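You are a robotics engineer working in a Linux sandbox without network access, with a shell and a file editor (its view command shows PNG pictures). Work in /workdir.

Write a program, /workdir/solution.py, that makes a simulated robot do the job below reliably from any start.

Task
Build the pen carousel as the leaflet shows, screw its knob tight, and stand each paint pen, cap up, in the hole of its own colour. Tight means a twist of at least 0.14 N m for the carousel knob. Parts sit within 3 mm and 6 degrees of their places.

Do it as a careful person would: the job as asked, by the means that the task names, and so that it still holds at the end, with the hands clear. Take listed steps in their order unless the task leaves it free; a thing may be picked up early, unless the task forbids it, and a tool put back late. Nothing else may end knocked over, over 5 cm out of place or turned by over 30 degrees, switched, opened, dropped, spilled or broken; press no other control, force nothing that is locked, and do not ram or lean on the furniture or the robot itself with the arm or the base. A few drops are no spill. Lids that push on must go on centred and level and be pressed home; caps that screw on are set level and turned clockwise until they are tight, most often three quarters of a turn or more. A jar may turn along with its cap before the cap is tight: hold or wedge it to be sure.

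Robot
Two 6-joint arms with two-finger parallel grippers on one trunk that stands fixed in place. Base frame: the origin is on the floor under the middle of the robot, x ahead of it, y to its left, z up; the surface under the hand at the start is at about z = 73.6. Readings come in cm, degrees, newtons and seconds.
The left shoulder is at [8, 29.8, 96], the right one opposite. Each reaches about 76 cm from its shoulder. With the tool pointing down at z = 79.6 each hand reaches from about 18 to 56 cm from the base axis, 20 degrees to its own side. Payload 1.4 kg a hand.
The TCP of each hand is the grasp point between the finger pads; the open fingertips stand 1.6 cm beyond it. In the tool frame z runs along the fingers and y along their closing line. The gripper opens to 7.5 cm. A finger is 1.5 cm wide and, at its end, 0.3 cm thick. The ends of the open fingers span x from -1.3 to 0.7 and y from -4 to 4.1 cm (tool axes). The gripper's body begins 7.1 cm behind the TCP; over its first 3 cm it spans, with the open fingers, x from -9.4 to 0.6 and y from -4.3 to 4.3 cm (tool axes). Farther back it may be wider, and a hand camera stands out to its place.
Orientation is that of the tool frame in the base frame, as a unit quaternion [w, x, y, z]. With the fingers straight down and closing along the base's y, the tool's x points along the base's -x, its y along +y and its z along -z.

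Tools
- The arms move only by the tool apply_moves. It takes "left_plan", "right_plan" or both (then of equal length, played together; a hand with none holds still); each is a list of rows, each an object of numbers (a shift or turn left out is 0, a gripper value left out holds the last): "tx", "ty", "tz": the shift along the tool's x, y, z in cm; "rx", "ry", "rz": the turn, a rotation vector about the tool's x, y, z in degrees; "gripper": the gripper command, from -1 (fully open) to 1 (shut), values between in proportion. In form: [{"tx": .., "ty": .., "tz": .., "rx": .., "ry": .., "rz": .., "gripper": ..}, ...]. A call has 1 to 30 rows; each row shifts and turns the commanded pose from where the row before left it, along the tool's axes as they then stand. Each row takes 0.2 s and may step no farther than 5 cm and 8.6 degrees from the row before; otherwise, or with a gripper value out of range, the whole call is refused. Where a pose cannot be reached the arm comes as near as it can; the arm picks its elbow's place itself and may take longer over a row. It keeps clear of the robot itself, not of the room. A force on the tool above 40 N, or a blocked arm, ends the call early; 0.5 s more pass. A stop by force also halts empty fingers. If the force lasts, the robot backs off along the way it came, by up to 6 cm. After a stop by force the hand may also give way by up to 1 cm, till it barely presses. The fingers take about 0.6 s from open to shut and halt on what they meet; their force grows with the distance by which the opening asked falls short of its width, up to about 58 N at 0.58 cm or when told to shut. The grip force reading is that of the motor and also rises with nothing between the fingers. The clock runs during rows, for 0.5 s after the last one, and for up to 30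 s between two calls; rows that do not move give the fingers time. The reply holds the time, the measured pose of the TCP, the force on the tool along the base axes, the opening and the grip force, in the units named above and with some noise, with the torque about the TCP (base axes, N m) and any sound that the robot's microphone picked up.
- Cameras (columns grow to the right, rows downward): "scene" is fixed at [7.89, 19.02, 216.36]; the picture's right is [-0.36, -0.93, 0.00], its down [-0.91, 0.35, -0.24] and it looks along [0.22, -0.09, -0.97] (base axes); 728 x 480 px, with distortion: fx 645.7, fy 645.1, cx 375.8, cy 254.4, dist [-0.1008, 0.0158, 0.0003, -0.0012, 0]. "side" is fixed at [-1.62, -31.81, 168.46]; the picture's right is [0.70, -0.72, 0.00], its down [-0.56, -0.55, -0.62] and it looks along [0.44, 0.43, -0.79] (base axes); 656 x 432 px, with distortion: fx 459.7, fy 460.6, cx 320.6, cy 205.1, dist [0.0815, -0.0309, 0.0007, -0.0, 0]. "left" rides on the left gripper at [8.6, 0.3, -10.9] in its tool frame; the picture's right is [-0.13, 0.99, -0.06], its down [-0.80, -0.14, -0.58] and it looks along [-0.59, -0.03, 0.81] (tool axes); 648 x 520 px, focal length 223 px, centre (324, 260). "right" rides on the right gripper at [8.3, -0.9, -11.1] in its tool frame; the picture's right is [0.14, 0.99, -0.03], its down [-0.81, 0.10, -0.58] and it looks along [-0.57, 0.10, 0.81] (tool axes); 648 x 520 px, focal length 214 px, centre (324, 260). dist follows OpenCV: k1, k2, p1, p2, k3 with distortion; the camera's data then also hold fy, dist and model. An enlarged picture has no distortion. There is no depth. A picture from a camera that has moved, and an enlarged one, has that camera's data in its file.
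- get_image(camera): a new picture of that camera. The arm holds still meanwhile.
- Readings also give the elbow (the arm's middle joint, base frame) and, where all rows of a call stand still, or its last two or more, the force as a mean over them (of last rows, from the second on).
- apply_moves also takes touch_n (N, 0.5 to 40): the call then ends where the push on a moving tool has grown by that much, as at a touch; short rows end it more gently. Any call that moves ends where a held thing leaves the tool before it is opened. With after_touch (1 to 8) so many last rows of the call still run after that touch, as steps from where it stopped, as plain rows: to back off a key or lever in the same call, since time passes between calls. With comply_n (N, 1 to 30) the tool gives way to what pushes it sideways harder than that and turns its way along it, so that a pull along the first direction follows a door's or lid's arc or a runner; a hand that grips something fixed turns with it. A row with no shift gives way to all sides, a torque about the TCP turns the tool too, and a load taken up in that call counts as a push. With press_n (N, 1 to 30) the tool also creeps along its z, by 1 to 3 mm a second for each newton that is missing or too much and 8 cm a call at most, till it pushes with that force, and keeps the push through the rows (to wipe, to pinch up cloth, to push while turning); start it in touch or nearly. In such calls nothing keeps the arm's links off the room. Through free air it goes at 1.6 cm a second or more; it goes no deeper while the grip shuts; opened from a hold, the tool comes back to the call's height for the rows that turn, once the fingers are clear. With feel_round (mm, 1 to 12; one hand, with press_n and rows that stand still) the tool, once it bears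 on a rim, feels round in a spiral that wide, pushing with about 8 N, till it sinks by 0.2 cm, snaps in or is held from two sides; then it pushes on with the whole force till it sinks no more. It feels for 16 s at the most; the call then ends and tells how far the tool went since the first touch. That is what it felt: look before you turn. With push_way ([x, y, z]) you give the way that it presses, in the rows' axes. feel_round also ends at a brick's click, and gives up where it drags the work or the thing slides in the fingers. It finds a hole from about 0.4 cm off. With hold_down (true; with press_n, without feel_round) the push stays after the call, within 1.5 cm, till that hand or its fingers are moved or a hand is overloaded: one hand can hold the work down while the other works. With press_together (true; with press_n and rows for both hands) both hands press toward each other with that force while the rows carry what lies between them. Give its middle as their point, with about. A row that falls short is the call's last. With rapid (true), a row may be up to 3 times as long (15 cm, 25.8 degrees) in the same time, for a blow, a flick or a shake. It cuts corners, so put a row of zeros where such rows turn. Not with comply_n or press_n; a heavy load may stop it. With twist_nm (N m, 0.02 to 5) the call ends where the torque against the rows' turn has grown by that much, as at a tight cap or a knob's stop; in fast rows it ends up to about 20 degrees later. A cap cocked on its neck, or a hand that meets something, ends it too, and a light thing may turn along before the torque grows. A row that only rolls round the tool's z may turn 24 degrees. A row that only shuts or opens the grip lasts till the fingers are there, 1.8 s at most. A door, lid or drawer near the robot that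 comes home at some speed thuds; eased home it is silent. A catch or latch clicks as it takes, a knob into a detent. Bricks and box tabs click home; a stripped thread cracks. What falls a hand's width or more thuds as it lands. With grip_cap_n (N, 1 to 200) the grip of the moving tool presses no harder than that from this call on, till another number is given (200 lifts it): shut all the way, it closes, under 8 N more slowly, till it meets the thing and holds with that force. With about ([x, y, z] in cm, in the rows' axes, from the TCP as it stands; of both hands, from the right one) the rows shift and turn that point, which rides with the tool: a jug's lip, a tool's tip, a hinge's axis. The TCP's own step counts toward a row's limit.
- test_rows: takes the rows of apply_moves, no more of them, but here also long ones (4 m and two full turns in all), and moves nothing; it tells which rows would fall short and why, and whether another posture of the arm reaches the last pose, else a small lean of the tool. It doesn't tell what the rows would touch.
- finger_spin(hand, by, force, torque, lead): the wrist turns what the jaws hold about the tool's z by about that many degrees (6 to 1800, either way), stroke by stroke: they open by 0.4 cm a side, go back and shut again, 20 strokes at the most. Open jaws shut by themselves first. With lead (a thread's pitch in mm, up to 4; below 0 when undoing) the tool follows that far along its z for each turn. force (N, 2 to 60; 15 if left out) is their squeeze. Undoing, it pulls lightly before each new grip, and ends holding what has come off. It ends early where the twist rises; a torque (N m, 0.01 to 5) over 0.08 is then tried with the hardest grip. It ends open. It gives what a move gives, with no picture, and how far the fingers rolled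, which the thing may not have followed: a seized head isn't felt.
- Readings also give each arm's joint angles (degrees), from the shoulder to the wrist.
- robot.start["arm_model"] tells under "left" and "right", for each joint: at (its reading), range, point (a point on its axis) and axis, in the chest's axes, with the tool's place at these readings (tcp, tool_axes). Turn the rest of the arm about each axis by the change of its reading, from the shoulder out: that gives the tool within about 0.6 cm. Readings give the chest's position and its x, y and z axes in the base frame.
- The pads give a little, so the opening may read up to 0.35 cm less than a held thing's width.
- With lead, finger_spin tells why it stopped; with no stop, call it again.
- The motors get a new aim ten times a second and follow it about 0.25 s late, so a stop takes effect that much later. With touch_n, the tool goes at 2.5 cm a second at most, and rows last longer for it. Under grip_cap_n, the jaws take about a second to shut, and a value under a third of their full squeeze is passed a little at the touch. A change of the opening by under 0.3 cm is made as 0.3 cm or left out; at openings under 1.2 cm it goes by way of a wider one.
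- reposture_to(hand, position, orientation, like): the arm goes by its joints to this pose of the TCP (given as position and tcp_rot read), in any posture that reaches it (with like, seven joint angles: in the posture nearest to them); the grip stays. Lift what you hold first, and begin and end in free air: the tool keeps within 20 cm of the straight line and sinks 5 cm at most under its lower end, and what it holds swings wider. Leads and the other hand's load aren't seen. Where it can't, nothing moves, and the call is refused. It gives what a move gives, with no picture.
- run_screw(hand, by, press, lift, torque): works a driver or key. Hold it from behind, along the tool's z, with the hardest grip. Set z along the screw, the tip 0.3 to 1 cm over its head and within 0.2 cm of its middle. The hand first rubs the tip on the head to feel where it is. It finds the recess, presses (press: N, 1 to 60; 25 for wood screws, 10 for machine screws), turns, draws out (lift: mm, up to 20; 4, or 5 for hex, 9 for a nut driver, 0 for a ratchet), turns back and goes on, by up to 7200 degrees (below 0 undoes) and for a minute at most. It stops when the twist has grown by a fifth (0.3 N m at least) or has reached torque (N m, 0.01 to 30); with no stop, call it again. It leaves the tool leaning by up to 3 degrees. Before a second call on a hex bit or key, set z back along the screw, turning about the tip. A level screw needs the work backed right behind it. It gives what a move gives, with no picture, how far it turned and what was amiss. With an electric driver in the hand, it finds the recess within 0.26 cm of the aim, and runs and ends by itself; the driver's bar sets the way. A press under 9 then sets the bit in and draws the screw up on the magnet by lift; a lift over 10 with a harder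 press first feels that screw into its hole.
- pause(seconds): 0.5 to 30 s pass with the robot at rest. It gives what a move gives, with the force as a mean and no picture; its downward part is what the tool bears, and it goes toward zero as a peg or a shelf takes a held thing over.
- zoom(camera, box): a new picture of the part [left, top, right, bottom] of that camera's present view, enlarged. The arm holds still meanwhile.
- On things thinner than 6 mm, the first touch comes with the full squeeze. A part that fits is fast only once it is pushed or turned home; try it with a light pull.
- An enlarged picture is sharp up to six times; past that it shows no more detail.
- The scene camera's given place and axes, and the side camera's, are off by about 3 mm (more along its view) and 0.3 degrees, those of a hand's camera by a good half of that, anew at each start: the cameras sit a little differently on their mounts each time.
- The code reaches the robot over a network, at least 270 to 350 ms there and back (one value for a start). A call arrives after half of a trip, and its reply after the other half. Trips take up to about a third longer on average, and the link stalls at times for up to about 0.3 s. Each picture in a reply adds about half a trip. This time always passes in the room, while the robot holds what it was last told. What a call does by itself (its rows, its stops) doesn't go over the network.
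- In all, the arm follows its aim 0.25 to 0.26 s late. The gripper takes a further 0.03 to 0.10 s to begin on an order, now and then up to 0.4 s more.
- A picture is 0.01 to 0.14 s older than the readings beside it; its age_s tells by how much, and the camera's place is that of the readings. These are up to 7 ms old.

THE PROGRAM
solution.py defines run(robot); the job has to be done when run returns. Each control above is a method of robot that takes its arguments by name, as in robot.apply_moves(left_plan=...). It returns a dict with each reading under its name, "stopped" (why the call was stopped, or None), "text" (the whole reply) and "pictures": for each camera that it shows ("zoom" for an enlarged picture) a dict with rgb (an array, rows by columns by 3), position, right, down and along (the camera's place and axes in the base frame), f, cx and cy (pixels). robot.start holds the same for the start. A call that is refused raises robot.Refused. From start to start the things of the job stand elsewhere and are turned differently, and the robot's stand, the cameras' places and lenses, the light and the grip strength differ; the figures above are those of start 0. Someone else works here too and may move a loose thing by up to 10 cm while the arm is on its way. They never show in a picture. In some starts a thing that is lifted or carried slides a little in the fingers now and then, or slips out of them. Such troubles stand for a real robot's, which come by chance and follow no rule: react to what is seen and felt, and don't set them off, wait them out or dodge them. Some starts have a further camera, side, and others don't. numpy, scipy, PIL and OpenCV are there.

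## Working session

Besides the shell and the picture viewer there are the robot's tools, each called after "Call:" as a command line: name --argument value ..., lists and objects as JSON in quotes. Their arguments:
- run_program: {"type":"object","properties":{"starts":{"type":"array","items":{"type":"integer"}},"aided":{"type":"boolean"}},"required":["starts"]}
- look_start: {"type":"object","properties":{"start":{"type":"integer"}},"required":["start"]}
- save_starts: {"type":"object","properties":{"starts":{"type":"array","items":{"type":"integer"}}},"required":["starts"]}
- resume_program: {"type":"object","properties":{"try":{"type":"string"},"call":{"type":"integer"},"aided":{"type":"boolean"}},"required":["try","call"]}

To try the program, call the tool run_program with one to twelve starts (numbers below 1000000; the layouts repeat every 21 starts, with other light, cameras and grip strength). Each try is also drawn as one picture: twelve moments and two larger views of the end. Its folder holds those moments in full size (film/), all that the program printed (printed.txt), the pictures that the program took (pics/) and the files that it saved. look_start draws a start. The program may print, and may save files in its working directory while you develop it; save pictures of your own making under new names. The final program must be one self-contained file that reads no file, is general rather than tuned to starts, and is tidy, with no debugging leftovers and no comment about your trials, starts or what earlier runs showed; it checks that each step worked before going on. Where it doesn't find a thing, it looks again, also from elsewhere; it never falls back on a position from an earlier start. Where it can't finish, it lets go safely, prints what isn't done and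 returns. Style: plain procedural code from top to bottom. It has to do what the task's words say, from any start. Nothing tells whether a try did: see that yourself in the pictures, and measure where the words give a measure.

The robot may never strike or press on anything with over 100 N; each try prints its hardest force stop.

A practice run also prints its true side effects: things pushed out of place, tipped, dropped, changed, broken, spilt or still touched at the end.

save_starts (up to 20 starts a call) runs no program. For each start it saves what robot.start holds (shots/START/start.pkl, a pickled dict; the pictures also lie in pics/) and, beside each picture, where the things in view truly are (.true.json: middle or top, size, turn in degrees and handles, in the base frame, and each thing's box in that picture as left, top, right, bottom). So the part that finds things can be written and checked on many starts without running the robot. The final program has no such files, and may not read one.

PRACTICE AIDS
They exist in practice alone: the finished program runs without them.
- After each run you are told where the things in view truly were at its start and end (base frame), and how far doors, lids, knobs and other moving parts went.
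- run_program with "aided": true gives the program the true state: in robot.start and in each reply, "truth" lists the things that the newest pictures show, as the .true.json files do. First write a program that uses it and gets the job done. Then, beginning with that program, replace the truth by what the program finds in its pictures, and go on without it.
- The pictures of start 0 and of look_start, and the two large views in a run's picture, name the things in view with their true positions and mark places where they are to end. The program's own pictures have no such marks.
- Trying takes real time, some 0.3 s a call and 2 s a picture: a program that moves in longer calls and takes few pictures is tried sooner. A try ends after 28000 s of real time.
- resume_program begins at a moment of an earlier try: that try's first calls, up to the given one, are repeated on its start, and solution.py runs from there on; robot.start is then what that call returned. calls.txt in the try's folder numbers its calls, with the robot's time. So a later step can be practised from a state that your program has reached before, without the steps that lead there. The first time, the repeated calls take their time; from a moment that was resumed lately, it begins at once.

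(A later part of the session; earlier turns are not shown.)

```bash
cd /workdir && cat src/55_parts.py src/60_find.py
```

```text
# ---------------------------------------------------------------- the parts, at their nominal size

COLOURS = ["red", "orange", "yellow", "green", "teal", "blue", "purple", "pink", "brown", "black", "grey", "white"]
PENS = [colour + " pen" for colour in COLOURS]
HOLES = 5.78 * heading(-30.0 * np.arange(12)) + 1.4 * UP
RACK_HOLES = np.array([(x, y, 0.35) for x in (-5, 0, 5) for y in (-2.5, 2.5)])
BORE, PITCH, MAT_THICKNESS = 0.55, 0.1, 1.15
SPINDLE_TOP, THREAD_START, PEN_SEAT, RACK_TOP = 15.4, 15.1, 3.2, 3.0

# The leaflet's order, and how high above the mat each part comes to rest.
SEATS = {"thrust bearing": 1.6, "pen tray": 2.6, "short spacer": 4.8, "colour wheel": 6.4, "long spacer": 9.2,
         "nib dish": 11.8, "brass collar": 13.4, "knob": 14.4}
REVERSIBLE = ["thrust bearing", "short spacer", "long spacer", "brass collar"]


def ring_shape(radius, height):
    rims = [(radius - 0.02, 0.025), (radius - 0.02, height - 0.02), (BORE + 0.1, 0), (BORE + 0.1, height)]
    return make_shape([(BORE, radius - 0.005, 0, height)], rims)


SHAPES = {
    "base": make_shape([(0, 5.47, 0.2, 0.8), (0, 0.5, 1.6, 14.3), (0, 0.29, 14.3, SPINDLE_TOP)],
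                       [(5.47, 0.2), (5.47, 0.8), (0.2, SPINDLE_TOP)]),
    "thrust bearing": make_shape([(BORE, 1.5, 0, 0.35), (BORE, 1.4, 0, 1.0), (BORE, 1.5, 0.65, 1.0)],
                                 [(1.5, 0), (1.5, 0.35), (1.5, 0.65), (1.5, 1.0), (0.63, 0), (0.63, 1.0)]),
    "pen tray": make_shape([(BORE, 7.22, 0, 0.6), (6.82, 7.22, 0.6, 1.0), (BORE, 1.4, 0.6, 2.2)],
                           [(7.14, 0.1), (7.14, 1.0), (6.82, 1.0), (6.82, 0.6), (1.4, 0.6), (1.38, 2.17), (0.53, 2.1)]),
    "short spacer": ring_shape(1.0, 1.6),
    "colour wheel": make_shape([(BORE, 7.3, 0, 1.4), (BORE, 1.4, 1.4, 2.8)],
                               [(7.3, 0), (7.3, 1.33), (2.4, 1.4), (1.4, 1.4), (1.38, 2.77), (0.53, 2.68)],
                               [(*hole, radius) for hole in HOLES for radius in (0.85, 1.27)]),
    "long spacer": ring_shape(1.0, 2.6),
    "nib dish": make_shape([(BORE, 1.0, 0, 1.6), (2.42, 2.7, 0.8, 1.6)],
                           [(2.7, 0.8), (2.7, 1.6), (2.42, 1.6), (1.0, 1.6), (BORE + 0.1, 1.6)]),
    "brass collar": ring_shape(0.9, 1.0),
    "knob": make_shape([(0, 1.0, 0, 0.6), (0, 1.48, 0.6, 1.9), (0, 1.2, 1.9, 2.2)], [(0.98, 0), (1.45, 0.6), (1.46, 1.9), (1.2, 2.2)]),
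    **dict.fromkeys(PENS, make_shape([(0, 0.606, 0, 13.5)], [(0.59, 0), (0.606, 9.5), (0.606, 12.3), (0.56, 13.5)])),
}

# The colours of the parts against the grey mat, as logarithms: brightness, red over blue, green over both.
TINTS = {"thrust bearing": (0.2, 0, -0.05), "pen tray": (0.15, 0.45, 0.05), "short spacer": (-0.85, 0, -0.05),
         "colour wheel": (0.15, 0.45, 0.05), "long spacer": (-0.85, 0, -0.05), "nib dish": (0.2, 0.05, -0.05),
         "brass collar": (-0.35, 1.0, 0.25), "knob": (-0.85, 0, -0.05)}
PEN_TINTS = np.array([(-0.38, 1.02, -0.45), (-0.17, 1.04, -0.02), (-0.12, 1.23, 0.47), (-0.44, 0.03, 0.5),
                      (-0.24, -0.89, 0.37), (-0.42, -0.94, -0.18), (-0.25, -0.35, -0.49), (0.18, 0.15, -0.36),
                      (-0.51, 0.38, -0.06), (-0.83, -0.02, -0.04), (-0.01, -0.04, -0.04), (0.42, -0.02, -0.03)])
TINTS.update(zip(PENS, PEN_TINTS))
PEN_PAINT = np.outer([2, 3.4, 5.5, 7, 8.5, 12.9, 13.2], UP)

# Where things are held: their width between the pads, and how high above their bottom the fingers end.
HOLDS = {"thrust bearing": (3.0, 0.18), "pen tray": (2.8, 0.85), "short spacer": (2.0, 0.28), "colour wheel": (2.8, 1.62),
         "long spacer": (2.0, 0.9), "nib dish": (5.4, 0.5), "brass collar": (1.8, 0.18), "knob": (2.9, 0.7),
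         **dict.fromkeys(PENS, (1.2, 11.3))}


# ---------------------------------------------------------------- finding things

def middle_of(job, name, pose):
    return apply(pose, UP * job.scale * SHAPES[name].height / 2)


def size_of(job, name):
    return job.scale * np.hypot(SHAPES[name].radius, SHAPES[name].height / 2)


def upright(pose):
    return bool(pose[2, 2] > 0.7)


def reversed_pose(job, name, pose):
    return pose @ shift(job.scale * SHAPES[name].height * UP) @ turn("x", 180)


def hole_depth(job):
    """How deep a pen goes into the wheel, on the mat or on the spindle."""
    return job.scale * (HOLES[0, 2] + (SEATS["colour wheel"] - PEN_SEAT) * (job.poses["colour wheel"][2, 3] > job.mat_z + 3))


def off_mat(job, points):
    """How far points lie outside the mat's outline; negative within it."""
    local = apply(inv(job.base), points)[..., :2]
    return (np.concatenate([local, -local], -1) - job.mat_edges).max(-1)


def mat_grid(job, step, margin):
    return apply(job.base, grid(*(np.arange(-job.mat_edges[k + 2] - margin, job.mat_edges[k] + margin, step) for k in (0, 1))))


def from_above(views):
    return [view for view in views if view.camera == "scene"]


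def balance(job, views):
    """Notes the mat's colour in each view, as the grey that other colours are judged against."""
    for view in views:
        pixels = project(view, mat_grid(job, 2, -1))
        pixels = pixels[in_picture(view, pixels)]
        view.ground = np.median(sample(view.rgb, pixels) if len(pixels) > 40 else view.rgb[::8, ::8].reshape(-1, 3), 0) + 1


def tints(view, points):
    """The colours at points of a balanced view (see TINTS); NaN outside the picture."""
    pixels = project(view, points)
    found = np.log(sample(view.rgb, pixels) / view.ground + 0.1) @ [[1 / 3, 1, -0.5], [1 / 3, 0, 1], [1 / 3, -1, -0.5]]
    return np.where(in_picture(view, pixels)[..., None], found, np.nan)


def off_colour(name, views, points):
    """How far, from 0 to 1, the colours at points are from a part's own."""
    misses = norm((np.array([tints(view, points) for view in views]) - TINTS[name]) * [0.8, 1, 1])
    return np.clip(np.nan_to_num(misses, nan=0.6) - 0.3, 0, 1).mean()


def peaks(score, count, apart):
    """The highest values of an image and their pixels."""
    score, found = score.copy(), []
    for _ in range(count):
        _, value, _, pixel = cv2.minMaxLoc(score)
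        found.append((value, np.array(pixel)))
        cv2.circle(score, pixel, int(apart), -9, -1)
    return found


def round_spots(view, radii, z, count):
    """The best circles of each radius that a view shows at height z, as (score, radius, middle)."""
    zoom = min(1, 2.5 / min(radii))
    near = np.zeros(PLAN_SIZE[::-1], np.uint8)
    cv2.circle(near, to_plan(view.pose[:3, 3]).astype(int).tolist(), int(1.5 * (view.pose[2, 3] - z) / PLAN_STEP), 1, -1)
    plan = plan_view(view, view.rgb, z)
    x, y, w, h = cv2.boundingRect(near * plan[..., 1])
    if min(w, h) < 40:
        return []
    field, spots = edge_field(SimpleNamespace(rgb=plan[y:y + h, x:x + w]), zoom), []
    for radius in radii:
        size = radius * zoom / PLAN_STEP
        down, across = np.mgrid[-int(size) - 3:int(size) + 4, -int(size) - 3:int(size) + 4]
        ring = np.exp(-2 * (np.hypot(across, down) - size) ** 2 + 2j * np.arctan2(down, across))
        votes = (cv2.filter2D(field[..., 0], -1, ring.real) + cv2.filter2D(field[..., 1], -1, ring.imag)) / np.float32(np.abs(ring).sum())
        spots += [(score, radius, from_plan((pixel + 0.5) / zoom - 0.5 + [x, y], z)) for score, pixel in peaks(votes, count, size)]
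    return spots


def find_base(job, views):
    """Finds the carousel's base roughly, as the best dark disc of its size."""
    spots = []
    for view in views:
        for score, radius, middle in round_spots(view, SHAPES["base"].radius * np.arange(0.88, 1.13, 0.03), job.mat_z + 0.8, 2):
            rings = middle + radius * np.multiply.outer([0.7, 1.2], heading(np.arange(0, 360, 10)))
            inside, outside = np.median(sample(view.rgb[..., 0], project(view, rings)), 1)
            spots.append((score * (inside < 0.9 * outside), radius, middle))
    score, radius, middle = max(spots, key=lambda spot: spot[0], default=(0, 0, 0))
    if score > 0.55:
        job.scale, job.base = radius / SHAPES["base"].radius, shift(middle - 0.8 * UP)
    return score > 0.55


def mat_edge(job, views, angle, about_at, half_length):
    """Where the grey mat gives way to the wooden table along a heading from the base, and how sharply."""
    distances = about_at + np.arange(-4, 4, 0.1)
    points = apply(job.base @ turn("z", angle), grid(distances, half_length * np.linspace(-1, 1, 60)))
    total, count = 0, 1e-3
    for view in views:
        pixels = project(view, points)
        warmth, seen = np.log(sample(view.rgb, pixels) + 10.0) @ [1, 0, -1], in_picture(view, pixels)
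        total += ((warmth[:, 4:] - warmth[:, :-4]) * (seen[:, 4:] & seen[:, :-4])).sum(0)
        count += (seen[:, 4:] & seen[:, :-4]).sum(0)
    return (total / count).max(), distances[2 + (total / count).argmax()]


def find_mat(job, views):
    """Turns the base's frame square with the mat, and measures how far the mat reaches behind, left, ahead and right."""
    job.base = job.base @ turn("z", max(np.arange(-45, 45, 0.3), key=lambda angle: mat_edge(job, views, angle + 180, 19.5, 35)))
    sides = ((0, 13.5, 35), (90, 40.5, 15), (180, 19.5, 35), (270, 40.5, 15))
    job.mat_edges = np.array([mat_edge(job, views, *side)[1] for side in sides])


def measure_base(job, views):
    """Measures the base's pose and, on it, the size of all the parts."""
    near = nearest_views(views, apply(job.base, 6 * UP), 9, 8)
    fits = [locate(SHAPES["base"], [job.base], job.scale * share, near, [0.6, 0.6, 0.8, 0.3, 0.3, 0, 0.02])
            for share in np.arange(0.92, 1.04, 0.016)]
    fit = max(fits, key=lambda fit: fit.found.mean())
    fit = fit_shape(SHAPES["base"], fit.pose, fit.scale, near, [0.3, 0.3, 0.3, 1, 1, 0, 0.02])
    job.base, job.scale, job.mat_z = fit.pose, fit.scale, fit.pose[2, 3]
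    return fit.found.mean() > 0.45


def resting_poses(job, name, view, spot, tipped):
    """The ways that a part seen at a spot may rest there, on the mat or beside it."""
    radius, height = job.scale * SHAPES[name].radius, job.scale * SHAPES[name].height
    beyond = off_mat(job, spot)
    floor = apply(job.base, apply(inv(job.base), spot) * [1, 1, 0])[2]
    floors = [floor] * bool(beyond < 0.7) + [floor - MAT_THICKNESS] * bool(beyond > 0)
    rests = [(z, 0, way) for z in floors for way in ((0, 10, 20) if name == "colour wheel" else (0,))]
    if tipped:
        two_sided = name in ("knob", "nib dish")
        rests = [(z, 90, way) for z in floors for way in range(0, 360 if two_sided else 180, 30)]
        rests += [(z, 180, 0) for z in floors if two_sided]
        rests += [(floor - MAT_THICKNESS, 25, way) for way in range(0, 360, 45) if abs(beyond) < radius]
    poses = []
    for z, tilt, way in rests:
        rise = height / 2 * abs(np.cos(np.radians(tilt))) + radius * np.sin(np.radians(tilt))
        middle = at_height(view, spot, z + 1.4 * rise) - 0.4 * rise * UP
        poses.append(shift(middle) @ turn("z", way) @ turn("y", tilt) @ shift(-height / 2 * UP))
    return poses


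def likely_spots(job, name, views):
    """Round spots of a part's size and colour that no known thing accounts for, each with the view that shows it."""
    radius, spots = job.scale * SHAPES[name].radius, []
    for view in views:
        for score, _, middle in round_spots(view, [radius], job.mat_z + 1.2, 12):
            rim = middle + (radius - 0.25) * heading(np.arange(0, 360, 10))
            if off_mat(job, middle) < 14:
                spots.append((score - 0.6 * off_colour(name, [view], rim), middle, view))
    taken = [(middle_of(job, other, pose), size_of(job, other)) for other, pose in job.poses.items() if other in SEATS]
    taken += [(job.base[:3, 3], 3)] + [(apply(rack, hole), 2) for rack in job.racks for hole in job.scale * RACK_HOLES]
    chosen = []
    for score, middle, view in sorted(spots, key=lambda spot: -spot[0]):
        if score > 0.2 and len(chosen) < 5 and all(norm((middle - place)[:2]) > room for place, room in taken):
            chosen.append((middle, view))
            taken.append((middle, 1.2 * radius))
    return chosen


def weigh_poses(job, name, guesses, views, spread):
    """Fits a part round the most promising guesses; gives (merit, name, pose) for each."""
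    shape, weighed = SHAPES[name], []
    skin = PEN_PAINT if name in PENS else shape.points - 0.2 * unit(shape.points - shape.height / 2 * UP)
    searched = sorted((search_shape(shape, guess, job.scale, views, spread) for guess in guesses), key=lambda found: -found[1])
    for pose, score in searched[:3]:
        fit = fit_shape(shape, pose, job.scale, views, spread, 0.15)
        merit = (score + 2 * fit.found.mean()) / 3 - 0.6 * off_colour(name, views, apply(sized(fit.pose, job.scale), skin))
        weighed.append((merit, name, fit.pose))
    return weighed


def find_parts(job, names, views):
    """Looks for parts, first from above, tells them apart by shape and colour in all views, and notes their poses."""
    finds = []
    for spotters, tipped in ((from_above(views), False), (views, False), (views, True)):
        for name in names:
            if name in job.poses or tipped and size_of(job, name) > 5:
                continue
            spread = [0.45, 0.45, 0.2, 5, 5, 8, 0] if tipped else [0.4, 0.4, 0.1, 0.3, 0.3, 3 * (name == "colour wheel"), 0]
            for spot, view in likely_spots(job, name, spotters)[:3 if tipped else 5]:
                near = nearest_views(views, spot, size_of(job, name), 6)
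                finds += weigh_poses(job, name, resting_poses(job, name, view, spot, tipped), near, spread) if near else []
        for merit, name, pose in sorted(finds, key=lambda find: -find[0]):
            free = all(norm(middle_of(job, name, pose) - middle_of(job, *other)) > min(size_of(job, other[0]), SHAPES[other[0]].radius + 0.6)
                       for other in job.poses.items())
            if name not in job.poses and free and merit > (0.25 if tipped else 0.6):
                job.poses[name] = pose


def upright_pen_votes(job, views, feet):
    """How well the views show both flanks of a standing pen above each of the points."""
    total, count = np.zeros(feet.shape[:2], np.float32), np.full(feet.shape[:2], 2, np.float32)
    for view in views:
        field, way = edge_field(view, 1), feet - view.pose[:3, 3]
        flank, flanks = 0.6 * job.scale * unit(np.cross(way, UP)), []
        for side in (flank, -flank):
            low, high = (project(view, feet + side + z * job.scale * UP) for z in (6, 13.3))
            ax, ay = np.moveaxis(unit(high - low), -1, 0)
            edges = np.mean([sample(field, pixels) for pixels in np.linspace(np.float32(low), np.float32(high), 6)], 0)
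            flanks.append(edges[..., 0] * (ay ** 2 - ax ** 2) - edges[..., 1] * 2 * ax * ay)
        weight = in_picture(view, low) * in_picture(view, high) * np.clip(norm(high - low) / 30 - 0.5, 0, 1.5)
        total += weight * np.minimum(*flanks)
        count += weight
    return total / count


def find_pens(job, views):
    """Finds the two racks by their rows of pens, and tells the pens apart by their colours."""
    feet = mat_grid(job, 0.2, 3)
    votes = upright_pen_votes(job, views, feet)
    votes = cv2.GaussianBlur(votes, (0, 0), 0.7) - cv2.GaussianBlur(votes, (0, 0), 6)
    racks = []
    for angle in np.arange(0, 180, 1.5):
        steps = apply(turn("z", angle), job.scale * RACK_HOLES / 0.2)
        each = np.array([cv2.warpAffine(votes, np.c_[np.eye(2), step[:2]], votes.shape[::-1]) for step in steps])
        racks += [(value, feet[y, x], angle) for value, (x, y) in peaks(each.mean(0) + 0.5 * each.min(0), 2, 80)]
    racks.sort(key=lambda rack: -rack[0])
    racks = [racks[0], next(rack for rack in racks if norm(rack[1] - racks[0][1]) > 15)]
    if racks[1][0] < 0.18:
        return
    job.racks = [shift(middle - job.base[:3, 3]) @ job.base @ turn("z", angle) for _, middle, angle in racks]
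    poses = np.vstack([rack @ shift(job.scale * RACK_HOLES) for rack in job.racks])
    painted = poses[:, None, :3, 3] + job.scale * PEN_PAINT[-4:]
    seen = np.nanmedian([tints(view, painted) for view in views], (0, 2))
    misses = norm((PEN_TINTS - PEN_TINTS.mean(0))[:, None] - (seen - seen.mean(0))) ** 2
    job.poses.update(zip(PENS, poses[linear_sum_assignment(misses)[1]]))


def lying_pens(job, view):
    """The best pairs of parallel edges on the mat in a view, as (score, the pose of a pen lying between them)."""
    z, half = job.mat_z + 0.6, 6 * job.scale
    plan = plan_view(view, view.rgb, z)
    x, y, w, h = cv2.boundingRect(plan[..., 1].copy())
    if min(w, h) < 40:
        return []
    field, found = edge_field(SimpleNamespace(rgb=plan[y:y + h, x:x + w]), 0.5), []
    cells = 2 * PLAN_STEP * grid(np.arange(-34, 35), np.arange(-34, 35))
    for angle in np.arange(0, 180, 3):
        edges = field @ np.float32(-heading(2 * angle)[:2])
        along, across = cells @ heading(angle), cells @ heading(angle + 90)
        lines = [np.exp(-((across - side * job.scale) / 0.17) ** 2) * (abs(along) < half) for side in (0.6, -0.6)]
        score, pixel = peaks(np.minimum(*(cv2.filter2D(edges, -1, line / line.sum()) for line in lines)), 1, 0)[0]
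        middle = from_plan(2 * pixel + 0.5 + [x, y], z)
        found.append((score, shift(middle) @ turn("z", angle) @ turn("y", 90) @ shift(-middle_of(job, PENS[0], np.eye(4)))))
    return found


def find_pen(job, name, views):
    """Looks for one pen in the vacant holes and lying about, and notes its pose."""
    holes = [rack @ shift(hole) for rack in job.racks for hole in job.scale * RACK_HOLES]
    holes += [job.poses["colour wheel"] @ shift(hole - hole_depth(job) * UP) for hole in job.scale * HOLES]
    lying = sorted((found for view in from_above(views) for found in lying_pens(job, view)), key=lambda found: -found[0])
    taken, finds = [middle_of(job, pen, job.poses[pen]) for pen in PENS if pen in job.poses], []
    for pose in holes + [pose for score, pose in lying if score > 0.25]:
        middle = middle_of(job, name, pose)
        if len(taken) < 32 and off_mat(job, middle) < 12 and all(norm(middle - other) > 2 for other in taken):
            taken.append(middle)
            guesses, spread = [pose], [0.15, 0.15, 0.5, 2, 2, 0, 0]
            if not upright(pose):
                guesses, spread = [pose, reversed_pose(job, name, pose)], [0.5, 0.5, 0.4, 3, 3, 3, 0]
            near = nearest_views(views, middle, size_of(job, name), 6)
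            finds += weigh_poses(job, name, guesses, near, spread) if near else []
    merit, _, pose = max(finds, key=lambda find: find[0], default=(0, name, None))
    if merit > 0.3:
        job.poses[name] = pose
```

```bash
cd /workdir && cat src/70_plan.py src/75_survey.py
```

```text
# ---------------------------------------------------------------- planning

LEANS, SPINS = np.arange(-130, 131, 5.0), turn("z", np.arange(180, -180, -10.0))


def width_of(job, name):
    return job.scale * HOLDS[name][0]


def obstacles(job, without=None):
    """Balls (x, y, z, radius) that fill the things on the table and the space under them."""
    tops = [(apply(rack, job.scale * (grid(np.linspace(-7.6, 7.6, 20), np.linspace(-4.9, 4.9, 13)) + RACK_TOP * UP)), 0)
            for rack in job.racks]
    for name, pose in [("base", job.base), *job.poses.items()]:
        for _, radius, bottom, top in job.scale * SHAPES[name].tubes if name != without else ():
            if radius < 0.7:
                tops.append((apply(pose, np.outer(np.linspace(bottom + 0.3, top - 0.3, 16), UP)), radius))
            for ring in np.arange(radius, 0.7, -2):
                circle = ring * heading(np.arange(0, 360, (30 if ring == radius else 110) / ring))
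                tops.append((apply(pose, [circle + top * UP, circle + bottom * UP]), 0))
    balls = np.vstack([np.insert(points.reshape(-1, 3), 3, radius, 1) for points, radius in tops])
    balls = (balls - np.outer(np.arange(18), [0, 0, 1, 0])[:, None]).reshape(-1, 4)
    balls = balls[np.argsort(-balls[:, 2])][:np.sum(balls[:, 2] > job.mat_z - 1)]
    return np.float32(balls[np.unique((balls / [0.3, 0.3, 1, 0.3]).round() @ [1, 1e3, 1e6, 1e9], return_index=True)[1]])


def clearance(job, tools, opening, balls, load=None):
    """How far the gripper and its load stay from the balls at each pose, counted up to 3 cm."""
    least = np.full(len(tools), 3.0)
    for first in range(0, len(tools), 100):
        local = apply_all(np.float32(inv(tools[first:first + 100])), balls[:, :3])
        which, ball = np.nonzero((abs(local[..., 1]) < 9) & (abs(local[..., 0]) < 14) & (abs(local[..., 2] + 9) < 14))
        np.minimum.at(least, first + which, gripper_distance(local[which, ball], opening) - balls[ball, 3])
    if load:
        shape, local = SHAPES[load.name], apply_all(inv(tools @ load.grip), balls[:, :3]) / job.scale
        outside = np.maximum(norm(local[..., :2]) - shape.radius, abs(local[..., 2] - shape.height / 2) - shape.height / 2)
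        least = np.minimum(least, (job.scale * outside - balls[:, 3]).min(1))
    return least


def headroom(job, tools, opening):
    """For each pose, how high the gripper stays above mat and table, and how far it strays behind or beside the mat."""
    corners, doubt = apply_all(tools, gripper_corners(opening)), 0.05 * np.maximum(-gripper_corners(opening)[:, 2], 0)
    x, y, z = np.moveaxis(apply(inv(job.base), corners), -1, 0)
    behind, left, ahead, right = job.mat_edges
    beside = np.maximum(y - left, -y - right)
    over_table = np.max([beside, x - behind, -x - ahead], 0) > 0.15
    astray = np.maximum(x - behind - 0.4 * z, np.minimum(beside - 4, corners[..., 0] - 36))
    return (z + MAT_THICKNESS * over_table - doubt).min(-1), np.maximum(astray.max(-1), 0)


def strain(job, hand, tools, margin=1.0):
    """How awkward tool poses are for an arm; infinite where it cannot take them."""
    readings = reading_for(job, hand, tools)
    joints, room = arm_joints(hand, readings), joint_room(hand, readings)
    cost = (joints[..., 4] / 40) ** 2 + (joints[..., 5] / 80) ** 2 + np.maximum(12 - room, 0) / 5
    fine = (room > 3 * margin) & (trunk_room(readings) > 0.9 * margin) & (SIDE[hand] * joints[..., 0] > 5 * margin - 92)
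    return np.where(fine, cost, np.inf)


def raised(job, hand, tool, height):
    """A pose lifted by as much of that height as the arm reaches."""
    column = lifted(tool, np.linspace(0, max(height, 0), 16))
    return column[np.cumprod(np.isfinite(strain(job, hand, column[1:], 0.3))).sum()]


def route(job, hand, start, goal, opening, load):
    """The poses of a way up from the start, across and down to the goal that keeps clear of all things; or None."""
    balls, best, most_room = obstacles(job, load and load.name), None, 0.4
    bottoms = [min(apply(pose, gripper_corners(opening))[:, 2].min(), (pose @ load.grip)[2, 3] if load else np.inf)
               for pose in (start, goal)]
    for pull in (0, 7, 14, 21):
        for level in job.mat_z + 2.5 + job.scale * np.array([3, 7, 14, SPINDLE_TOP, 16.8, 20]):
            ends = [raised(job, hand, pose, level - bottom) for pose, bottom in zip((start, goal), bottoms)]
            across = joint_path(job, hand, *ends)
            inward = unit((shoulder(hand) - across[:, :3, 3]) * [1, 1, 0]) + 0.3 * UP
            across = shift(pull * inward * np.sin(np.linspace(0, np.pi, len(across)))[:, None]) @ across
            if np.isfinite(across).all() and np.isfinite(strain(job, hand, across[1:], 0.2)).all():
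                across = in_steps([across[0], *across], 3)
                height, astray = headroom(job, across, opening)
                room = min(clearance(job, across, opening, balls, load).min(), height.min(), 2)
                room -= 0.1 * (astray.max() - astray[[0, -1]].max())
                if room > most_room:
                    best, most_room = [across[0], *across, across[-1], goal], room
                if room > 1.9:
                    return best
    return best


def grips_for(job, name, x=-0.15, z=0.9, higher=0.0):
    """The poses of a thing in the tool, one for each lean, with its axis through the point (x, 0, z)."""
    lean = np.radians(LEANS)
    tips = np.max([(corner - x) * np.sin(lean) for corner in (-0.9, 0.6)], 0) + (1.45 - z) * np.cos(lean)
    return inv(tool_pose(np.outer(job.scale * HOLDS[name][1] + higher + tips, UP), 0, LEANS) @ shift([-x, 0, -z]))


def site_at(job, name, pose, holder=None, entry=0.0, slack=0.0):
    """A place for a thing. It slides onto or into its holder for `entry` cm, and may be let go `slack` cm early."""
    balls = obstacles(job, name)
    away = norm(balls[:, :2] - middle_of(job, name, pose)[:2])
    top = balls[away < job.scale * SHAPES[name].radius + 6, 2].max(initial=0)
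    return SimpleNamespace(pose=pose, holder=holder, entry=entry, slack=slack, clear=max(top + 2.5 - pose[2, 3], 3),
                           balls=balls[away < 30])


def best_holds(job, hand, name, site, grips):
    """For each grip the best side from which to hold a thing at a site: cost, tool pose, early release and clearance."""
    either_way = name in REVERSIBLE and not upright(site.pose)
    poses = np.vstack([pose @ SPINS for pose in [site.pose, reversed_pose(job, name, site.pose)][:1 + either_way]])
    tools, opening = poses @ inv(grips)[:, None], width_of(job, name) + 0.8
    above = np.full(tools.shape[:2], np.inf)
    within = (tools[..., 2, 2] < -0.1) & (joint_room(hand, tools) > -8)
    above[within] = strain(job, hand, lifted(tools[within], max(site.clear, 5)))
    above += ((np.degrees(np.arccos(-0.999 * tools[..., 2, 2])) - (50 if name in PENS else 35)) / 35) ** 2
    table = np.zeros(above.shape + (3,)) + [np.inf, 0, 0]
    for early in np.arange(0, site.slack + 0.1, 0.6):
        left = (above / 2 + 0.5 * early < table[..., 0].min(1, keepdims=True)) & (table[..., 2] < 1)
        trial = lifted(tools[left], early)
        room, (height, astray) = clearance(job, trial, opening, site.balls), headroom(job, trial, opening)
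        cost = (above[left] + strain(job, hand, trial)) / 2 + 0.5 * early + 8 * np.maximum(1 - room, 0) ** 2 + 0.3 * astray
        cost += np.where((room > 0.05) & (height > -0.15), 10 * np.maximum(0.1 - height, 0), np.inf)
        table[left] = np.where((cost < table[left][:, 0])[:, None], np.c_[cost, 0 * room + early, room], table[left])
    best = np.arange(len(grips)), table[..., 0].argmin(1)
    return [SimpleNamespace(name=name, hand=hand, grip=grip, tool=tool, cost=cost, early=early, room=room)
            for grip, tool, (cost, early, room) in zip(grips, tools[best], table[best])]


def wheel_hole(job, name, index):
    """A hole of the wheel, as a site for a pen."""
    wheel, depth = job.poses["colour wheel"], hole_depth(job)
    return site_at(job, name, wheel @ shift(job.scale * HOLES[index] - depth * UP), "colour wheel", depth, max(depth - 2.7, 0))


def home_sites(job, name):
    """Where a part or pen belongs; for the knob, where its thread begins."""
    if name in PENS:
        return [wheel_hole(job, name, PENS.index(name))]
    seat = THREAD_START if name == "knob" else SEATS[name]
    return [site_at(job, name, job.base @ shift(job.scale * seat * UP), "base", job.scale * (SPINDLE_TOP - seat), np.clip(12 - seat, 0, 6))]


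def vacant(job, name, sites):
    feet = [job.poses[pen][:3, 3] for pen in PENS if pen != name and pen in job.poses]
    return [site for site in sites if all(norm(site.pose[:3, 3] - foot) > 1.5 for foot in feet)]


def wheel_sites(job, name):
    return vacant(job, name, [wheel_hole(job, name, index) for index in range(len(HOLES))])


def rack_sites(job, name):
    depth = job.scale * (RACK_TOP - RACK_HOLES[0, 2])
    return vacant(job, name, [site_at(job, name, rack @ shift(hole), "rack", depth) for rack in job.racks for hole in job.scale * RACK_HOLES])


def spare_sites(job, name, lying):
    """Places where a thing can be set down for a while: standing and, if asked for, lying any way round."""
    balls, room = obstacles(job, name), size_of(job, name) + 2
    spots = [shift(spot - job.base[:3, 3]) @ job.base for spot in mat_grid(job, 7, -room - 1).reshape(-1, 3)
             if norm(balls[:, :2] - spot[:2]).min() > room and spot[0] < job.base[0, 3] + room]
    sites = rack_sites(job, name) + wheel_sites(job, name) if name in PENS else [site_at(job, name, spot) for spot in spots]
    on_side = turn("y", 90) @ shift(-job.scale * np.array([SHAPES[name].radius, 0, SHAPES[name].height / 2]))
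    if spots and lying:
        sites += [site_at(job, name, RANDOM.choice(spots) @ spin @ on_side) for spin in SPINS]
    return sites


def plan_move(job, name, goals):
    """The best hand, grip and side for taking a thing to one of the goals or, failing that, to a spare site first."""
    moves, source = [], site_at(job, name, job.poses[name])
    spare_height = min(job.scale * (SHAPES[name].height - HOLDS[name][1]), 1.5)
    for extra, x, z, higher in ((0, -0.15, 0.9, 0), (2, 0.15, 1.15, 0), (2, -0.4, 1.15, 0), (3, -0.15, 0.9, 0.5 * spare_height)):
        grips = grips_for(job, name, x, z, higher)

        def holds_at(site):
            holds = [hold for hand in SIDE for hold in best_holds(job, hand, name, site, grips)]
            return holds, np.array([hold.cost for hold in holds])

        holds, taking = holds_at(source)
        taking += extra + RANDOM.uniform(0, job.setbacks, len(taking))
        putting = [holds_at(goal)[1] for goal in goals]
        options = [(taking + costs, goal) for costs, goal in zip(putting, goals)]
        if np.min(taking + putting) > taking.min() + np.min(putting) + 7:
            for site in spare_sites(job, name, not upright(source.pose)):
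                resting = holds_at(site)[1]
                options.append((taking + resting + np.min(resting + putting) + 5, site))
        moves += [(costs.min(), holds[costs.argmin()], site) for costs, site in options]
        cost, hold, site = min(moves, key=lambda move: move[0])
        if cost < 7 + extra:
            break
    return (hold, site) if cost < np.inf else (None, None)


# ---------------------------------------------------------------- looking round

# Viewpoints of a hand: behind the carousel's base, to the hand's own side, above the mat, lean, and yaw to its own side.
VIEWPOINTS = [(-19, 30, 23, 10, 0), (-7, 32, 27, 35, 30), (-2, 24, 22, 40, -25), (-15, 18, 26, 20, -40),
              (-3, 14, 23, 25, 10), (-21, 10, 22, 5, 25), (-11, 6, 28, 45, -10), (-2, 2, 22, 35, 35),
              (-14, -2, 22, 20, 0), (-5, 0, 25, 45, -30), (-19, 16, 22, 35, 45), (-11, 26, 22, 15, -15)]


def parked(hand):
    return tool_pose(shoulder(hand) + 24 * heading(85 * SIDE[hand]) + 6 * UP, 85 * SIDE[hand], 15)


def travel(job, hand, goal, opening=None, load=None):
    """Takes a hand to a pose on a way that keeps clear of all things; tells whether it arrived."""
    for _ in range(3):
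        way = route(job, hand, aim_of(job, hand), goal, opening or gap(job, hand), load)
        if way is None or load and not holding(job, load):
            break
        if glide(job, hand, way, opening=opening, give=0.8):
            return True
    return False


def holding(job, load):
    return abs(gap(job, load.hand) + 0.1 - width_of(job, load.name)) < 0.45


def park(job, hand):
    return norm((aim_of(job, hand) - parked(hand))[:3, 3]) < 6 or travel(job, hand, parked(hand), WIDE_OPEN)


def swing_to(job, hand, goal):
    """Takes a hand to a pose by its joints, high above the table."""
    return glide(job, hand, joint_path(job, hand, aim_of(job, hand), goal)[1:], give=0.8)


def whole_view(job):
    return take_view(job, "scene", (0, 0, *job.lenses["scene"]["rgb"].shape[1::-1]))


def overviews(job):
    """Enlarged views from the scene camera that cover the mat and the table round it."""
    middles = [(x, y, 0) for x in (-14, 10) for y in (-36, -12, 12, 36)] + [(26, 0, 0)]
    return [look_at(job, "scene", middle, 18.5) for middle in apply(job.base, middles)]


def tour(job, offset):
    """Plain views from both hands at all viewpoints, shifted by an offset, and some enlarged ones of the base."""
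    plain, enlarged = [], []
    for hand, side in SIDE.items():
        for i, (x, y, z, lean, yaw) in enumerate(VIEWPOINTS):
            point = apply(job.base, np.add([x, side * y, z], offset))
            azimuth = bearing_of(point - shoulder(hand))
            poses = tool_pose(point - np.outer(sorted(range(-12, 30), key=abs), heading(azimuth)), azimuth + side * yaw, lean)
            poses = poses[np.isfinite(strain(job, hand, poses))]
            if len(poses) and swing_to(job, hand, poses[0]):
                plain.append(take_view(job, hand))
                if i % 5 == 3:
                    enlarged.append(look_at(job, hand, apply(job.base, 7 * UP), 11))
        swing_to(job, hand, parked(hand))
    return plain, enlarged


def survey(job):
    """Calibrates the arms and cameras and finds the base, the mat, the pens and the parts; tells whether it could."""
    for hand in SIDE:
        swing_to(job, hand, parked(hand))
    for offset in ((0, 0, 0), (-3, 2, 2), (2, -2, 3)):
        whole = whole_view(job)
        if not find_base(job, [whole]):
            continue
        find_mat(job, [whole])
        above = overviews(job)
        plain, enlarged = tour(job, offset)
        if calibrate(job, above + plain, enlarged + [whole]) and measure_base(job, above + plain + enlarged):
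            find_mat(job, above)
            balance(job, above + plain + [whole])
            job.ground = whole.ground
            find_pens(job, above + plain)
        if job.racks:
            find_parts(job, list(SEATS), above + plain + [whole])
            return True
    return False


def search(job, name, thorough):
    """Looks for a thing anew, from above and, if thorough, from the hands too."""
    if all(park(job, hand) for hand in SIDE):
        views = overviews(job) + [whole_view(job)]
        if thorough:
            views += tour(job, [*RANDOM.uniform(-3, 3, 2), 3])[0]
        balance(job, views)
        if name in PENS:
            find_pen(job, name, views)
        else:
            find_parts(job, [part for part in SEATS if part not in job.poses], views)


def screens_for(job, name):
    """The things that may hide a thing, as shapes with their sized poses."""
    return [(SHAPES[other], sized(pose, job.scale)) for other, pose in [("base", job.base), *job.poses.items()] if other != name]


def close_view(job, camera, name, pose):
    return look_at(job, camera, middle_of(job, name, pose), size_of(job, name) + 1.3)


def sighted(job, name, guesses, views, spread):
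    """The pose near a guess at which the views show a thing; None if the last of them doesn't show it there."""
    fit = locate(SHAPES[name], guesses, job.scale, views, spread, screens_for(job, name))
    return fit.pose if fit.found[-1] > 0.25 else None


def note_wheel(job, pose):
    """Turns the wheel and its pens about the spindle to match a pose seen; gives that motion."""
    wheel = job.poses["colour wheel"]
    motion = to_pose(to_six(spun_like(wheel, pose) @ inv(wheel)))
    for name in ["colour wheel"] + PENS:
        if name in job.poses and upright(job.poses[name]) and norm((job.poses[name] - wheel)[:2, 3]) < 7:
            job.poses[name] = motion @ job.poses[name]
    return motion


def follow_wheel(job):
    """Sees from above, by its holes and their colours, how the wheel is turned; gives its motion since last seen."""
    wheel = job.poses["colour wheel"]
    view = altered(close_view(job, "scene", "colour wheel", wheel), ground=job.ground)
    pose = sighted(job, "colour wheel", wheel @ turn("z", [0, -10, 10]), [view], [0.15, 0.15, 0.05, 0, 0, 3, 0])
    if pose is None:
        return None
    poses = pose @ turn("z", np.arange(0, 360, 30))
    patches = job.scale * (HOLES + 1.06 * heading(np.arange(0, 360, 30))[:, None])
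    misses = [np.fmin(norm(tints(view, apply(pose, patches)) - PEN_TINTS), 0.8).mean() for pose in poses]
    return note_wheel(job, poses[np.argmin(misses) if min(misses) < misses[0] - 0.12 else 0])
```

```bash
cd /workdir && cat src/80_handle.py src/85_knob.py src/88_run.py
```

```text
# ---------------------------------------------------------------- picking up and putting down

def rise(job, hand, height, step=2.0):
    glide(job, hand, [raised(job, hand, aim_of(job, hand), height)], step)


def let_go(job, hand):
    set_fingers(job, hand, gap(job, hand) + 0.9)
    rise(job, hand, 5)


def reach_down(job, hand, tool):
    """Brings the open fingers down round a thing; tells whether nothing was in their way."""
    glide(job, hand, [lifted(tool, 2.4)], 1.0, touch_n=6)
    if sink_to(job, hand, tool, 0.1) < 0.5:
        return True
    rise(job, hand, 4)
    return False


def pick_up(job, hold):
    """Takes a close look at a thing, grips it and lifts it a little; tells whether the hand then holds it."""
    hand, name, planned = hold.hand, hold.name, hold.tool @ hold.grip
    opening = min(width_of(job, name) + np.clip(hold.room + 0.4, 0.8, 2), WIDE_OPEN)
    if not (park(job, OTHER[hand]) and travel(job, hand, raised(job, hand, hold.tool, 8.5), opening)):
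        return False
    guess = spun_like(planned, job.poses.pop(name))
    views = [close_view(job, hand, name, guess)]
    glide(job, hand, [lifted(hold.tool, 3.3)], 1.5)
    views.append(close_view(job, hand, name, guess))
    tilt, spin = (0.7, 4 * (name == "colour wheel")) if guess[2, 2] > 0.998 else (5, 5)
    pose = sighted(job, name, [guess], views, [0.35, 0.35, 0.2, tilt, tilt, spin, 0])
    if pose is None:
        return False
    tool = spun_like(pose, planned) @ inv(hold.grip)
    if not reach_down(job, hand, tool):
        return False
    hold.grip = inv(tool_now(job, hand)) @ pose
    set_fingers(job, hand, 0, grip_cap_n=GRIP_FORCE)
    if not holding(job, hold):
        let_go(job, hand)
        return False
    rise(job, hand, 4, 0.8)
    return holding(job, hold)


def measure_grip(job, load, view, doubt):
    """Sees how a thing sits in the fingers: as thought, to within a doubt (cm), or else slid or swung along the pads."""
    back = inv(tool_now(job, load.hand))
    view = altered(view, pose=back @ view.pose, hands=[(np.eye(4), gap(job, load.hand) + 0.6)])
    screens, spin = [(shape, back @ pose) for shape, pose in screens_for(job, load.name)], 0.7 + 2 * (load.name == "colour wheel")
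    shape = altered(SHAPES[load.name], pivot=HOLDS[load.name][1] + 0.5)
    fits = [locate(shape, [load.grip], job.scale, [view], [slide, doubt, slide, spin, pivot, spin, 0], screens)
            for slide, pivot in ((doubt, 4 * doubt), (0.5, 0.4), (0.5, 10))]
    to_beat = 0
    for fit in fits:
        if fit.found[0] > 0.22 and fit.length > to_beat:
            load.grip, to_beat = fit.pose, (1.02 if load.name in PENS else 1.18) * fit.length


def lower(job, hand, tool, foot):
    """Lowers the tool to a pose, wiggling the foot of its load in where it catches; tells whether it got there."""
    catches, stride = 0, 0.9
    for step in range(16):
        left, caught = apply(tool, foot) - apply(tool_now(job, hand), foot), held_up(job, hand)
        if -left[2] < 0.25 + 0.02 * step + 0.3 * bool(caught):
            return True
        if catches > 4 or gap(job, hand) < 0.5 or norm(left[:2]) > 0.8:
            break
        if caught:
            catches, stride = catches + 1, 0.9
            spiral = (0.3 + 0.1 * catches) * np.sin(np.linspace(0, np.pi, 25))[:, None] * heading(45.0 * np.arange(25))
            send(job, hand, shift(spiral - 0.6 * UP) @ read_pose(job.reply, hand))
        else:
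            glide(job, hand, [shift(max(left[2], -stride) * job.base[:3, 2]) @ aim_of(job, hand)], 0.4, touch_n=5)
            stride *= 2
    return False


def carry_over(job, load, site):
    """Carries a thing to above a site and sees how it sits by then; gives the hold for setting it down, or None."""
    for _ in range(3):
        hold = best_holds(job, load.hand, load.name, site, load.grip[None])[0]
        if hold.cost == np.inf or not travel(job, load.hand, lifted(hold.tool, site.clear), load=load):
            return None
        view = close_view(job, load.hand, load.name, tool_now(job, load.hand) @ load.grip)
        measure_grip(job, load, view, 0.15)
        if norm((load.grip - hold.grip)[:3, 3]) < 0.8 and angle_between(load.grip[:3, 2], hold.grip[:3, 2]) < 6:
            break
    return hold


def aim_at(job, load, site):
    """Takes a close look at a thing just above its holder; gives the site's pose as it appears from there."""
    view = look_at(job, load.hand, middle_of(job, load.name, site.pose) + site.entry * UP, size_of(job, load.name) + 2.5)
    measure_grip(job, load, view, 0.03)
    target = site.pose
    if site.holder == "colour wheel":
        wheel = job.poses[site.holder]
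        seen = sighted(job, site.holder, wheel @ turn("z", [0, -6, 6]), [view], [0.1, 0.1, 0.05, 0, 0, 1.6, 0])
        if seen is not None:
            target, site.pose = seen @ inv(wheel) @ site.pose, note_wheel(job, seen) @ site.pose
    return target


def ease_in(job, hand, tool, foot):
    """Sinks to a pose in tiny steps, steering the foot of the load; gives up before it drags what it may land on."""
    most_lag = above_command(job, hand) + 0.6
    for _ in range(10):
        miss = apply(tool, foot) - apply(tool_now(job, hand), foot)
        if -miss[2] < 0.1 or job.reply["stopped"] or norm(miss[:2]) > 0.45 or above_command(job, hand) > most_lag:
            break
        nudge(job, hand, np.r_[np.clip(0.5 * miss[:2], -0.08, 0.08), -0.25])
    return -miss[2] < 0.2


def set_in(job, load, site):
    """Brings a thing into a site without letting go; tells whether it got there."""
    hand, hold = load.hand, carry_over(job, load, site)
    if hold is None:
        return False
    target = hold.tool @ hold.grip

    def tool_above(height):
        return shift(height * job.base[:3, 2]) @ spun_like(target, tool_now(job, hand) @ load.grip) @ inv(load.grip)

    if not glide(job, hand, [tool_above(site.clear - 0.3), tool_above(site.entry + 1.6)], 1.0, touch_n=6):
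        return False
    if site.holder == "colour wheel":
        sink_to(job, hand, tool_above(site.entry + 0.7), 0.2, load.grip[:3, 3])
        # The soft arm yields away from its shoulder when the pen touches, so the near side of the hole is the safer one.
        target = shift(0.08 * heading(bearing_of(shoulder(hand) - target[:3, 3]))) @ aim_at(job, load, site)
        sink_to(job, hand, tool_above(site.entry + 0.25), 0.08, load.grip[:3, 3])
        if not ease_in(job, hand, tool_above(site.entry - 0.7), load.grip[:3, 3]):
            return False
    else:
        target = aim_at(job, load, site) if site.holder else target
        sink_to(job, hand, tool_above(site.entry + 0.45), 0.09 if site.holder else 0.3, load.grip[:3, 3])
    return lower(job, hand, tool_above(hold.early + 0.05), load.grip[:3, 3])


def put_down(job, load, site):
    """Sets a thing down at a site or, failing that, at a spare one; lets go and sees where it then is."""
    hand, name = load.hand, load.name
    for attempt in range(9):
        if attempt > 4:
            site = min(spare_sites(job, name, attempt > 6), default=site,
                       key=lambda spare: best_holds(job, hand, name, spare, load.grip[None])[0].cost + RANDOM.uniform())
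        if set_in(job, load, site) or not holding(job, load):
            break
        rise(job, hand, 2)
    else:
        nudge(job, hand, (job.mat_z - tool_now(job, hand)[2, 3]) * UP, touch_n=5)
    if name == "knob" and site.holder and holding(job, load):
        start_thread(job, hand)
    released = tool_now(job, hand) @ load.grip
    guesses = [spun_like(site.pose, released), released]
    let_go(job, hand)
    slide, spin = (0.08, 0) if site.holder else (0.4, 5)
    for _ in range(2):
        view = close_view(job, hand, name, guesses[0])
        pose = sighted(job, name, guesses, [view], [slide, slide, 0.25, 1, 1, 6 if name == "colour wheel" else spin, 0])
        if pose is not None:
            job.poses[name] = pose
            break
        rise(job, hand, 4)


def bring(job, name, sites_of):
    """Puts a thing at one of the sites that a function lists for it; tells whether it was seen there in the end."""
    searches, aside = 0, []
    for job.setbacks in range(12):
        if name not in job.poses:
            searches += 1
            search(job, name, searches > 1)
            if name not in job.poses and searches > 3:
                break
            continue
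        goals, pose = sites_of(job, name), job.poses[name]
        for goal in goals:
            if norm((pose - goal.pose)[:3, 3]) < 0.55 and angle_between(pose[:3, 2], goal.pose[:3, 2]) < 5:
                job.poses[name] = spun_like(goal.pose, pose)
                return all(bring(job, pen, rack_sites) for pen in aside)
        hold, site = plan_move(job, name, goals)
        if hold is None:
            pens = [pen for pen in PENS if pen in job.poses and name in SEATS and norm((job.poses[pen] - pose)[:2, 3]) < 15]
            aside += sorted(pens, key=lambda pen: norm((job.poses[pen] - pose)[:2, 3]))[:1]
            if not (pens and bring(job, aside[-1], wheel_sites)):
                del job.poses[name]
        elif pick_up(job, hold):
            searches = 0
            motion = follow_wheel(job) if site.holder == "colour wheel" else None
            put_down(job, hold, site if motion is None else site_at(job, name, motion @ site.pose, site.holder, site.entry, site.slack))
    return False


# ---------------------------------------------------------------- screwing the knob

def turn_on_spindle(job, hand, angle, step=8.0, **options):
    """Turns a hand about the spindle, as far as the arm allows; tells whether nothing stopped it."""
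    angles = np.linspace(0, angle, int(abs(angle) / step) + 2)[1:]
    poses = job.base @ turn("z", angles) @ inv(job.base) @ aim_of(job, hand)
    poses = poses[:np.cumprod(np.isfinite(strain(job, hand, poses) + strain(job, hand, lifted(poses, 3)))).sum()]
    return send(job, hand, reading_for(job, hand, poses), **options)


def start_thread(job, hand):
    """Presses the knob lightly onto its stud and gives it a first turn."""
    nudge(job, hand, -0.9 * UP, 0.3)
    turn_on_spindle(job, hand, -80, 5)
    nudge(job, hand, np.clip(tool_now(job, hand)[2, 3] - aim_of(job, hand)[2, 3], 0, 1) * UP)


def best_stroke(job):
    """The hand that can turn the knob farthest in one go, with its poses along that stroke, 10 degrees apart."""
    usable = (LEANS >= 0) & (LEANS <= 55)
    grips, strokes = grips_for(job, "knob", higher=0.15)[usable], []
    for hand in SIDE:
        facing = turn("z", bearing_of(job.base[:3, 3] - shoulder(hand)))
        tools = spun_like(job.poses["knob"], facing) @ SPINS @ inv(grips)[:, None]
        fine = np.isfinite(strain(job, hand, lifted(tools, -1), 1.5) + strain(job, hand, lifted(tools, 3), 1.5))
        for lean, poses, row in zip(LEANS[usable], tools, fine):
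            before, after = np.cumprod(row[17:9:-1]).sum(), np.cumprod(row[18:26]).sum()
            merit = before + after - strain(job, hand, poses[18]) - ((lean - 22) / 12) ** 2
            strokes.append((merit, hand, poses[18 - before:18 + after]))
    return max(strokes, key=lambda stroke: stroke[0])[1:]


def twist(job, hand):
    return job.reply[hand + "_wrist_torque"][2]


def final_twist(job, hand, stroke, force):
    """Turns the knob on in small steps; gives the torque that it took, beyond that of the empty hand."""
    readings = []
    set_fingers(job, hand, width_of(job, "knob") + 1.5)
    start = stroke[max(len(stroke) // 2 - 4, 0)]
    turn_on_spindle(job, hand, wrap(bearing_of(start[:3, 1]) - bearing_of(aim_of(job, hand)[:3, 1])))
    for step in range(19):
        if step == 5:
            set_fingers(job, hand, 0, grip_cap_n=force)
        turn_on_spindle(job, hand, -4, 3)
        readings.append(twist(job, hand))
        taken = np.mean(sorted(readings[5:] + [0, 0, 0])[-3:]) - np.mean(readings[:5])
        if step > 6 and taken > TIGHT + 0.08:
            break
    return taken


def tighten(job):
    """Screws the knob down stroke by stroke; tells whether it then is tight and seen on its seat."""
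    hand, stroke = best_stroke(job)
    opening, force, tight = width_of(job, "knob") + 1.5, GRIP_FORCE, False
    seat = job.base @ shift(job.scale * SEATS["knob"] * UP)
    if len(stroke) < 3 or not (park(job, OTHER[hand]) and travel(job, hand, lifted(stroke[0], 3), opening)):
        return False
    travel_left, angle = job.poses.pop("knob")[2, 3] - seat[2, 3], 10 * (len(stroke) - 1)
    for turned in np.arange(0, 16, angle / 360):
        sunk = min(PITCH * turned, travel_left)
        glide(job, hand, [lifted(stroke[0], -sunk)], 1.0)
        set_fingers(job, hand, 0, grip_cap_n=force)
        if gap(job, hand) < 2:
            break
        if turned < 1.2:
            nudge(job, hand, -0.6 * UP)
        free = turn_on_spindle(job, hand, -angle, twist_nm=0.2)
        if turned > 3 and (not free or twist(job, hand) > 0.15):
            taken = final_twist(job, hand, stroke, force)
            tight = taken > TIGHT + 0.04
            force = min(force + 6 * (taken > 0.09), 50)
        if tight:
            break
        set_fingers(job, hand, opening)
        turn_on_spindle(job, hand, wrap(bearing_of(stroke[0][:3, 1]) - bearing_of(aim_of(job, hand)[:3, 1]) - 90) + 90)
    let_go(job, hand)
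    pose = sighted(job, "knob", [seat, lifted(seat, 0.8)], [close_view(job, hand, "knob", seat)], [0.08, 0.08, 0.25, 1, 1, 0, 0])
    if pose is not None:
        job.poses["knob"] = pose
    return tight and pose is not None and pose[2, 3] < seat[2, 3] + 0.45


# ---------------------------------------------------------------- the job

def new_job(robot):
    lenses = robot.start["pictures"]
    job = SimpleNamespace(robot=robot, lenses=lenses, joints={}, play=dict.fromkeys(SIDE, 0.0), poses={}, racks=[],
                          errors=dict.fromkeys(SIDE, 0 * ERROR_SPREAD), scale=1.0, mat_z=TABLE_Z + MAT_THICKNESS, setbacks=0)
    job.command = {hand: read_pose(robot.start, hand) for hand in SIDE}
    job.mount = {camera: inv(job.command.get(camera, np.eye(4))) @ camera_pose(lenses[camera]) for camera in [*SIDE, "scene"]}
    job.true_mount = dict(job.mount)
    take_readings(job, robot.start)
    return job


def do_job(job):
    """Goes through the leaflet's steps; gives what isn't done."""
    if not survey(job):
        return "nothing is built: the base or the pens were not found"
    for name in SEATS:
        if not bring(job, name, home_sites):
            return f"the {name} and all that follows it are not in place"
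    if not any((("knob" in job.poses or bring(job, "knob", home_sites)) and tighten(job)) for _ in range(3)):
        return "the knob is not tight and the pens are not in place"
    if not any(all(park(job, hand) for hand in SIDE) and follow_wheel(job) is not None for _ in range(3)):
        return "the wheel's colours were not seen and the pens are not in place"
    left_over = []
    for step in (PENS[:6], PENS[6:]):
        left_over += [pen for pen in sorted(step, key=lambda pen: job.poses.get(pen, job.base)[1, 3]) if not bring(job, pen, home_sites)]
    return left_over and "not in place: " + ", ".join(left_over)


def run(robot):
    job = new_job(robot)
    undone = do_job(job)
    if job.racks:
        for hand in SIDE:
            park(job, hand)
    print("Not done: " + undone if undone else "The carousel is built, its knob is tight and the pens stand in their holes.")
```

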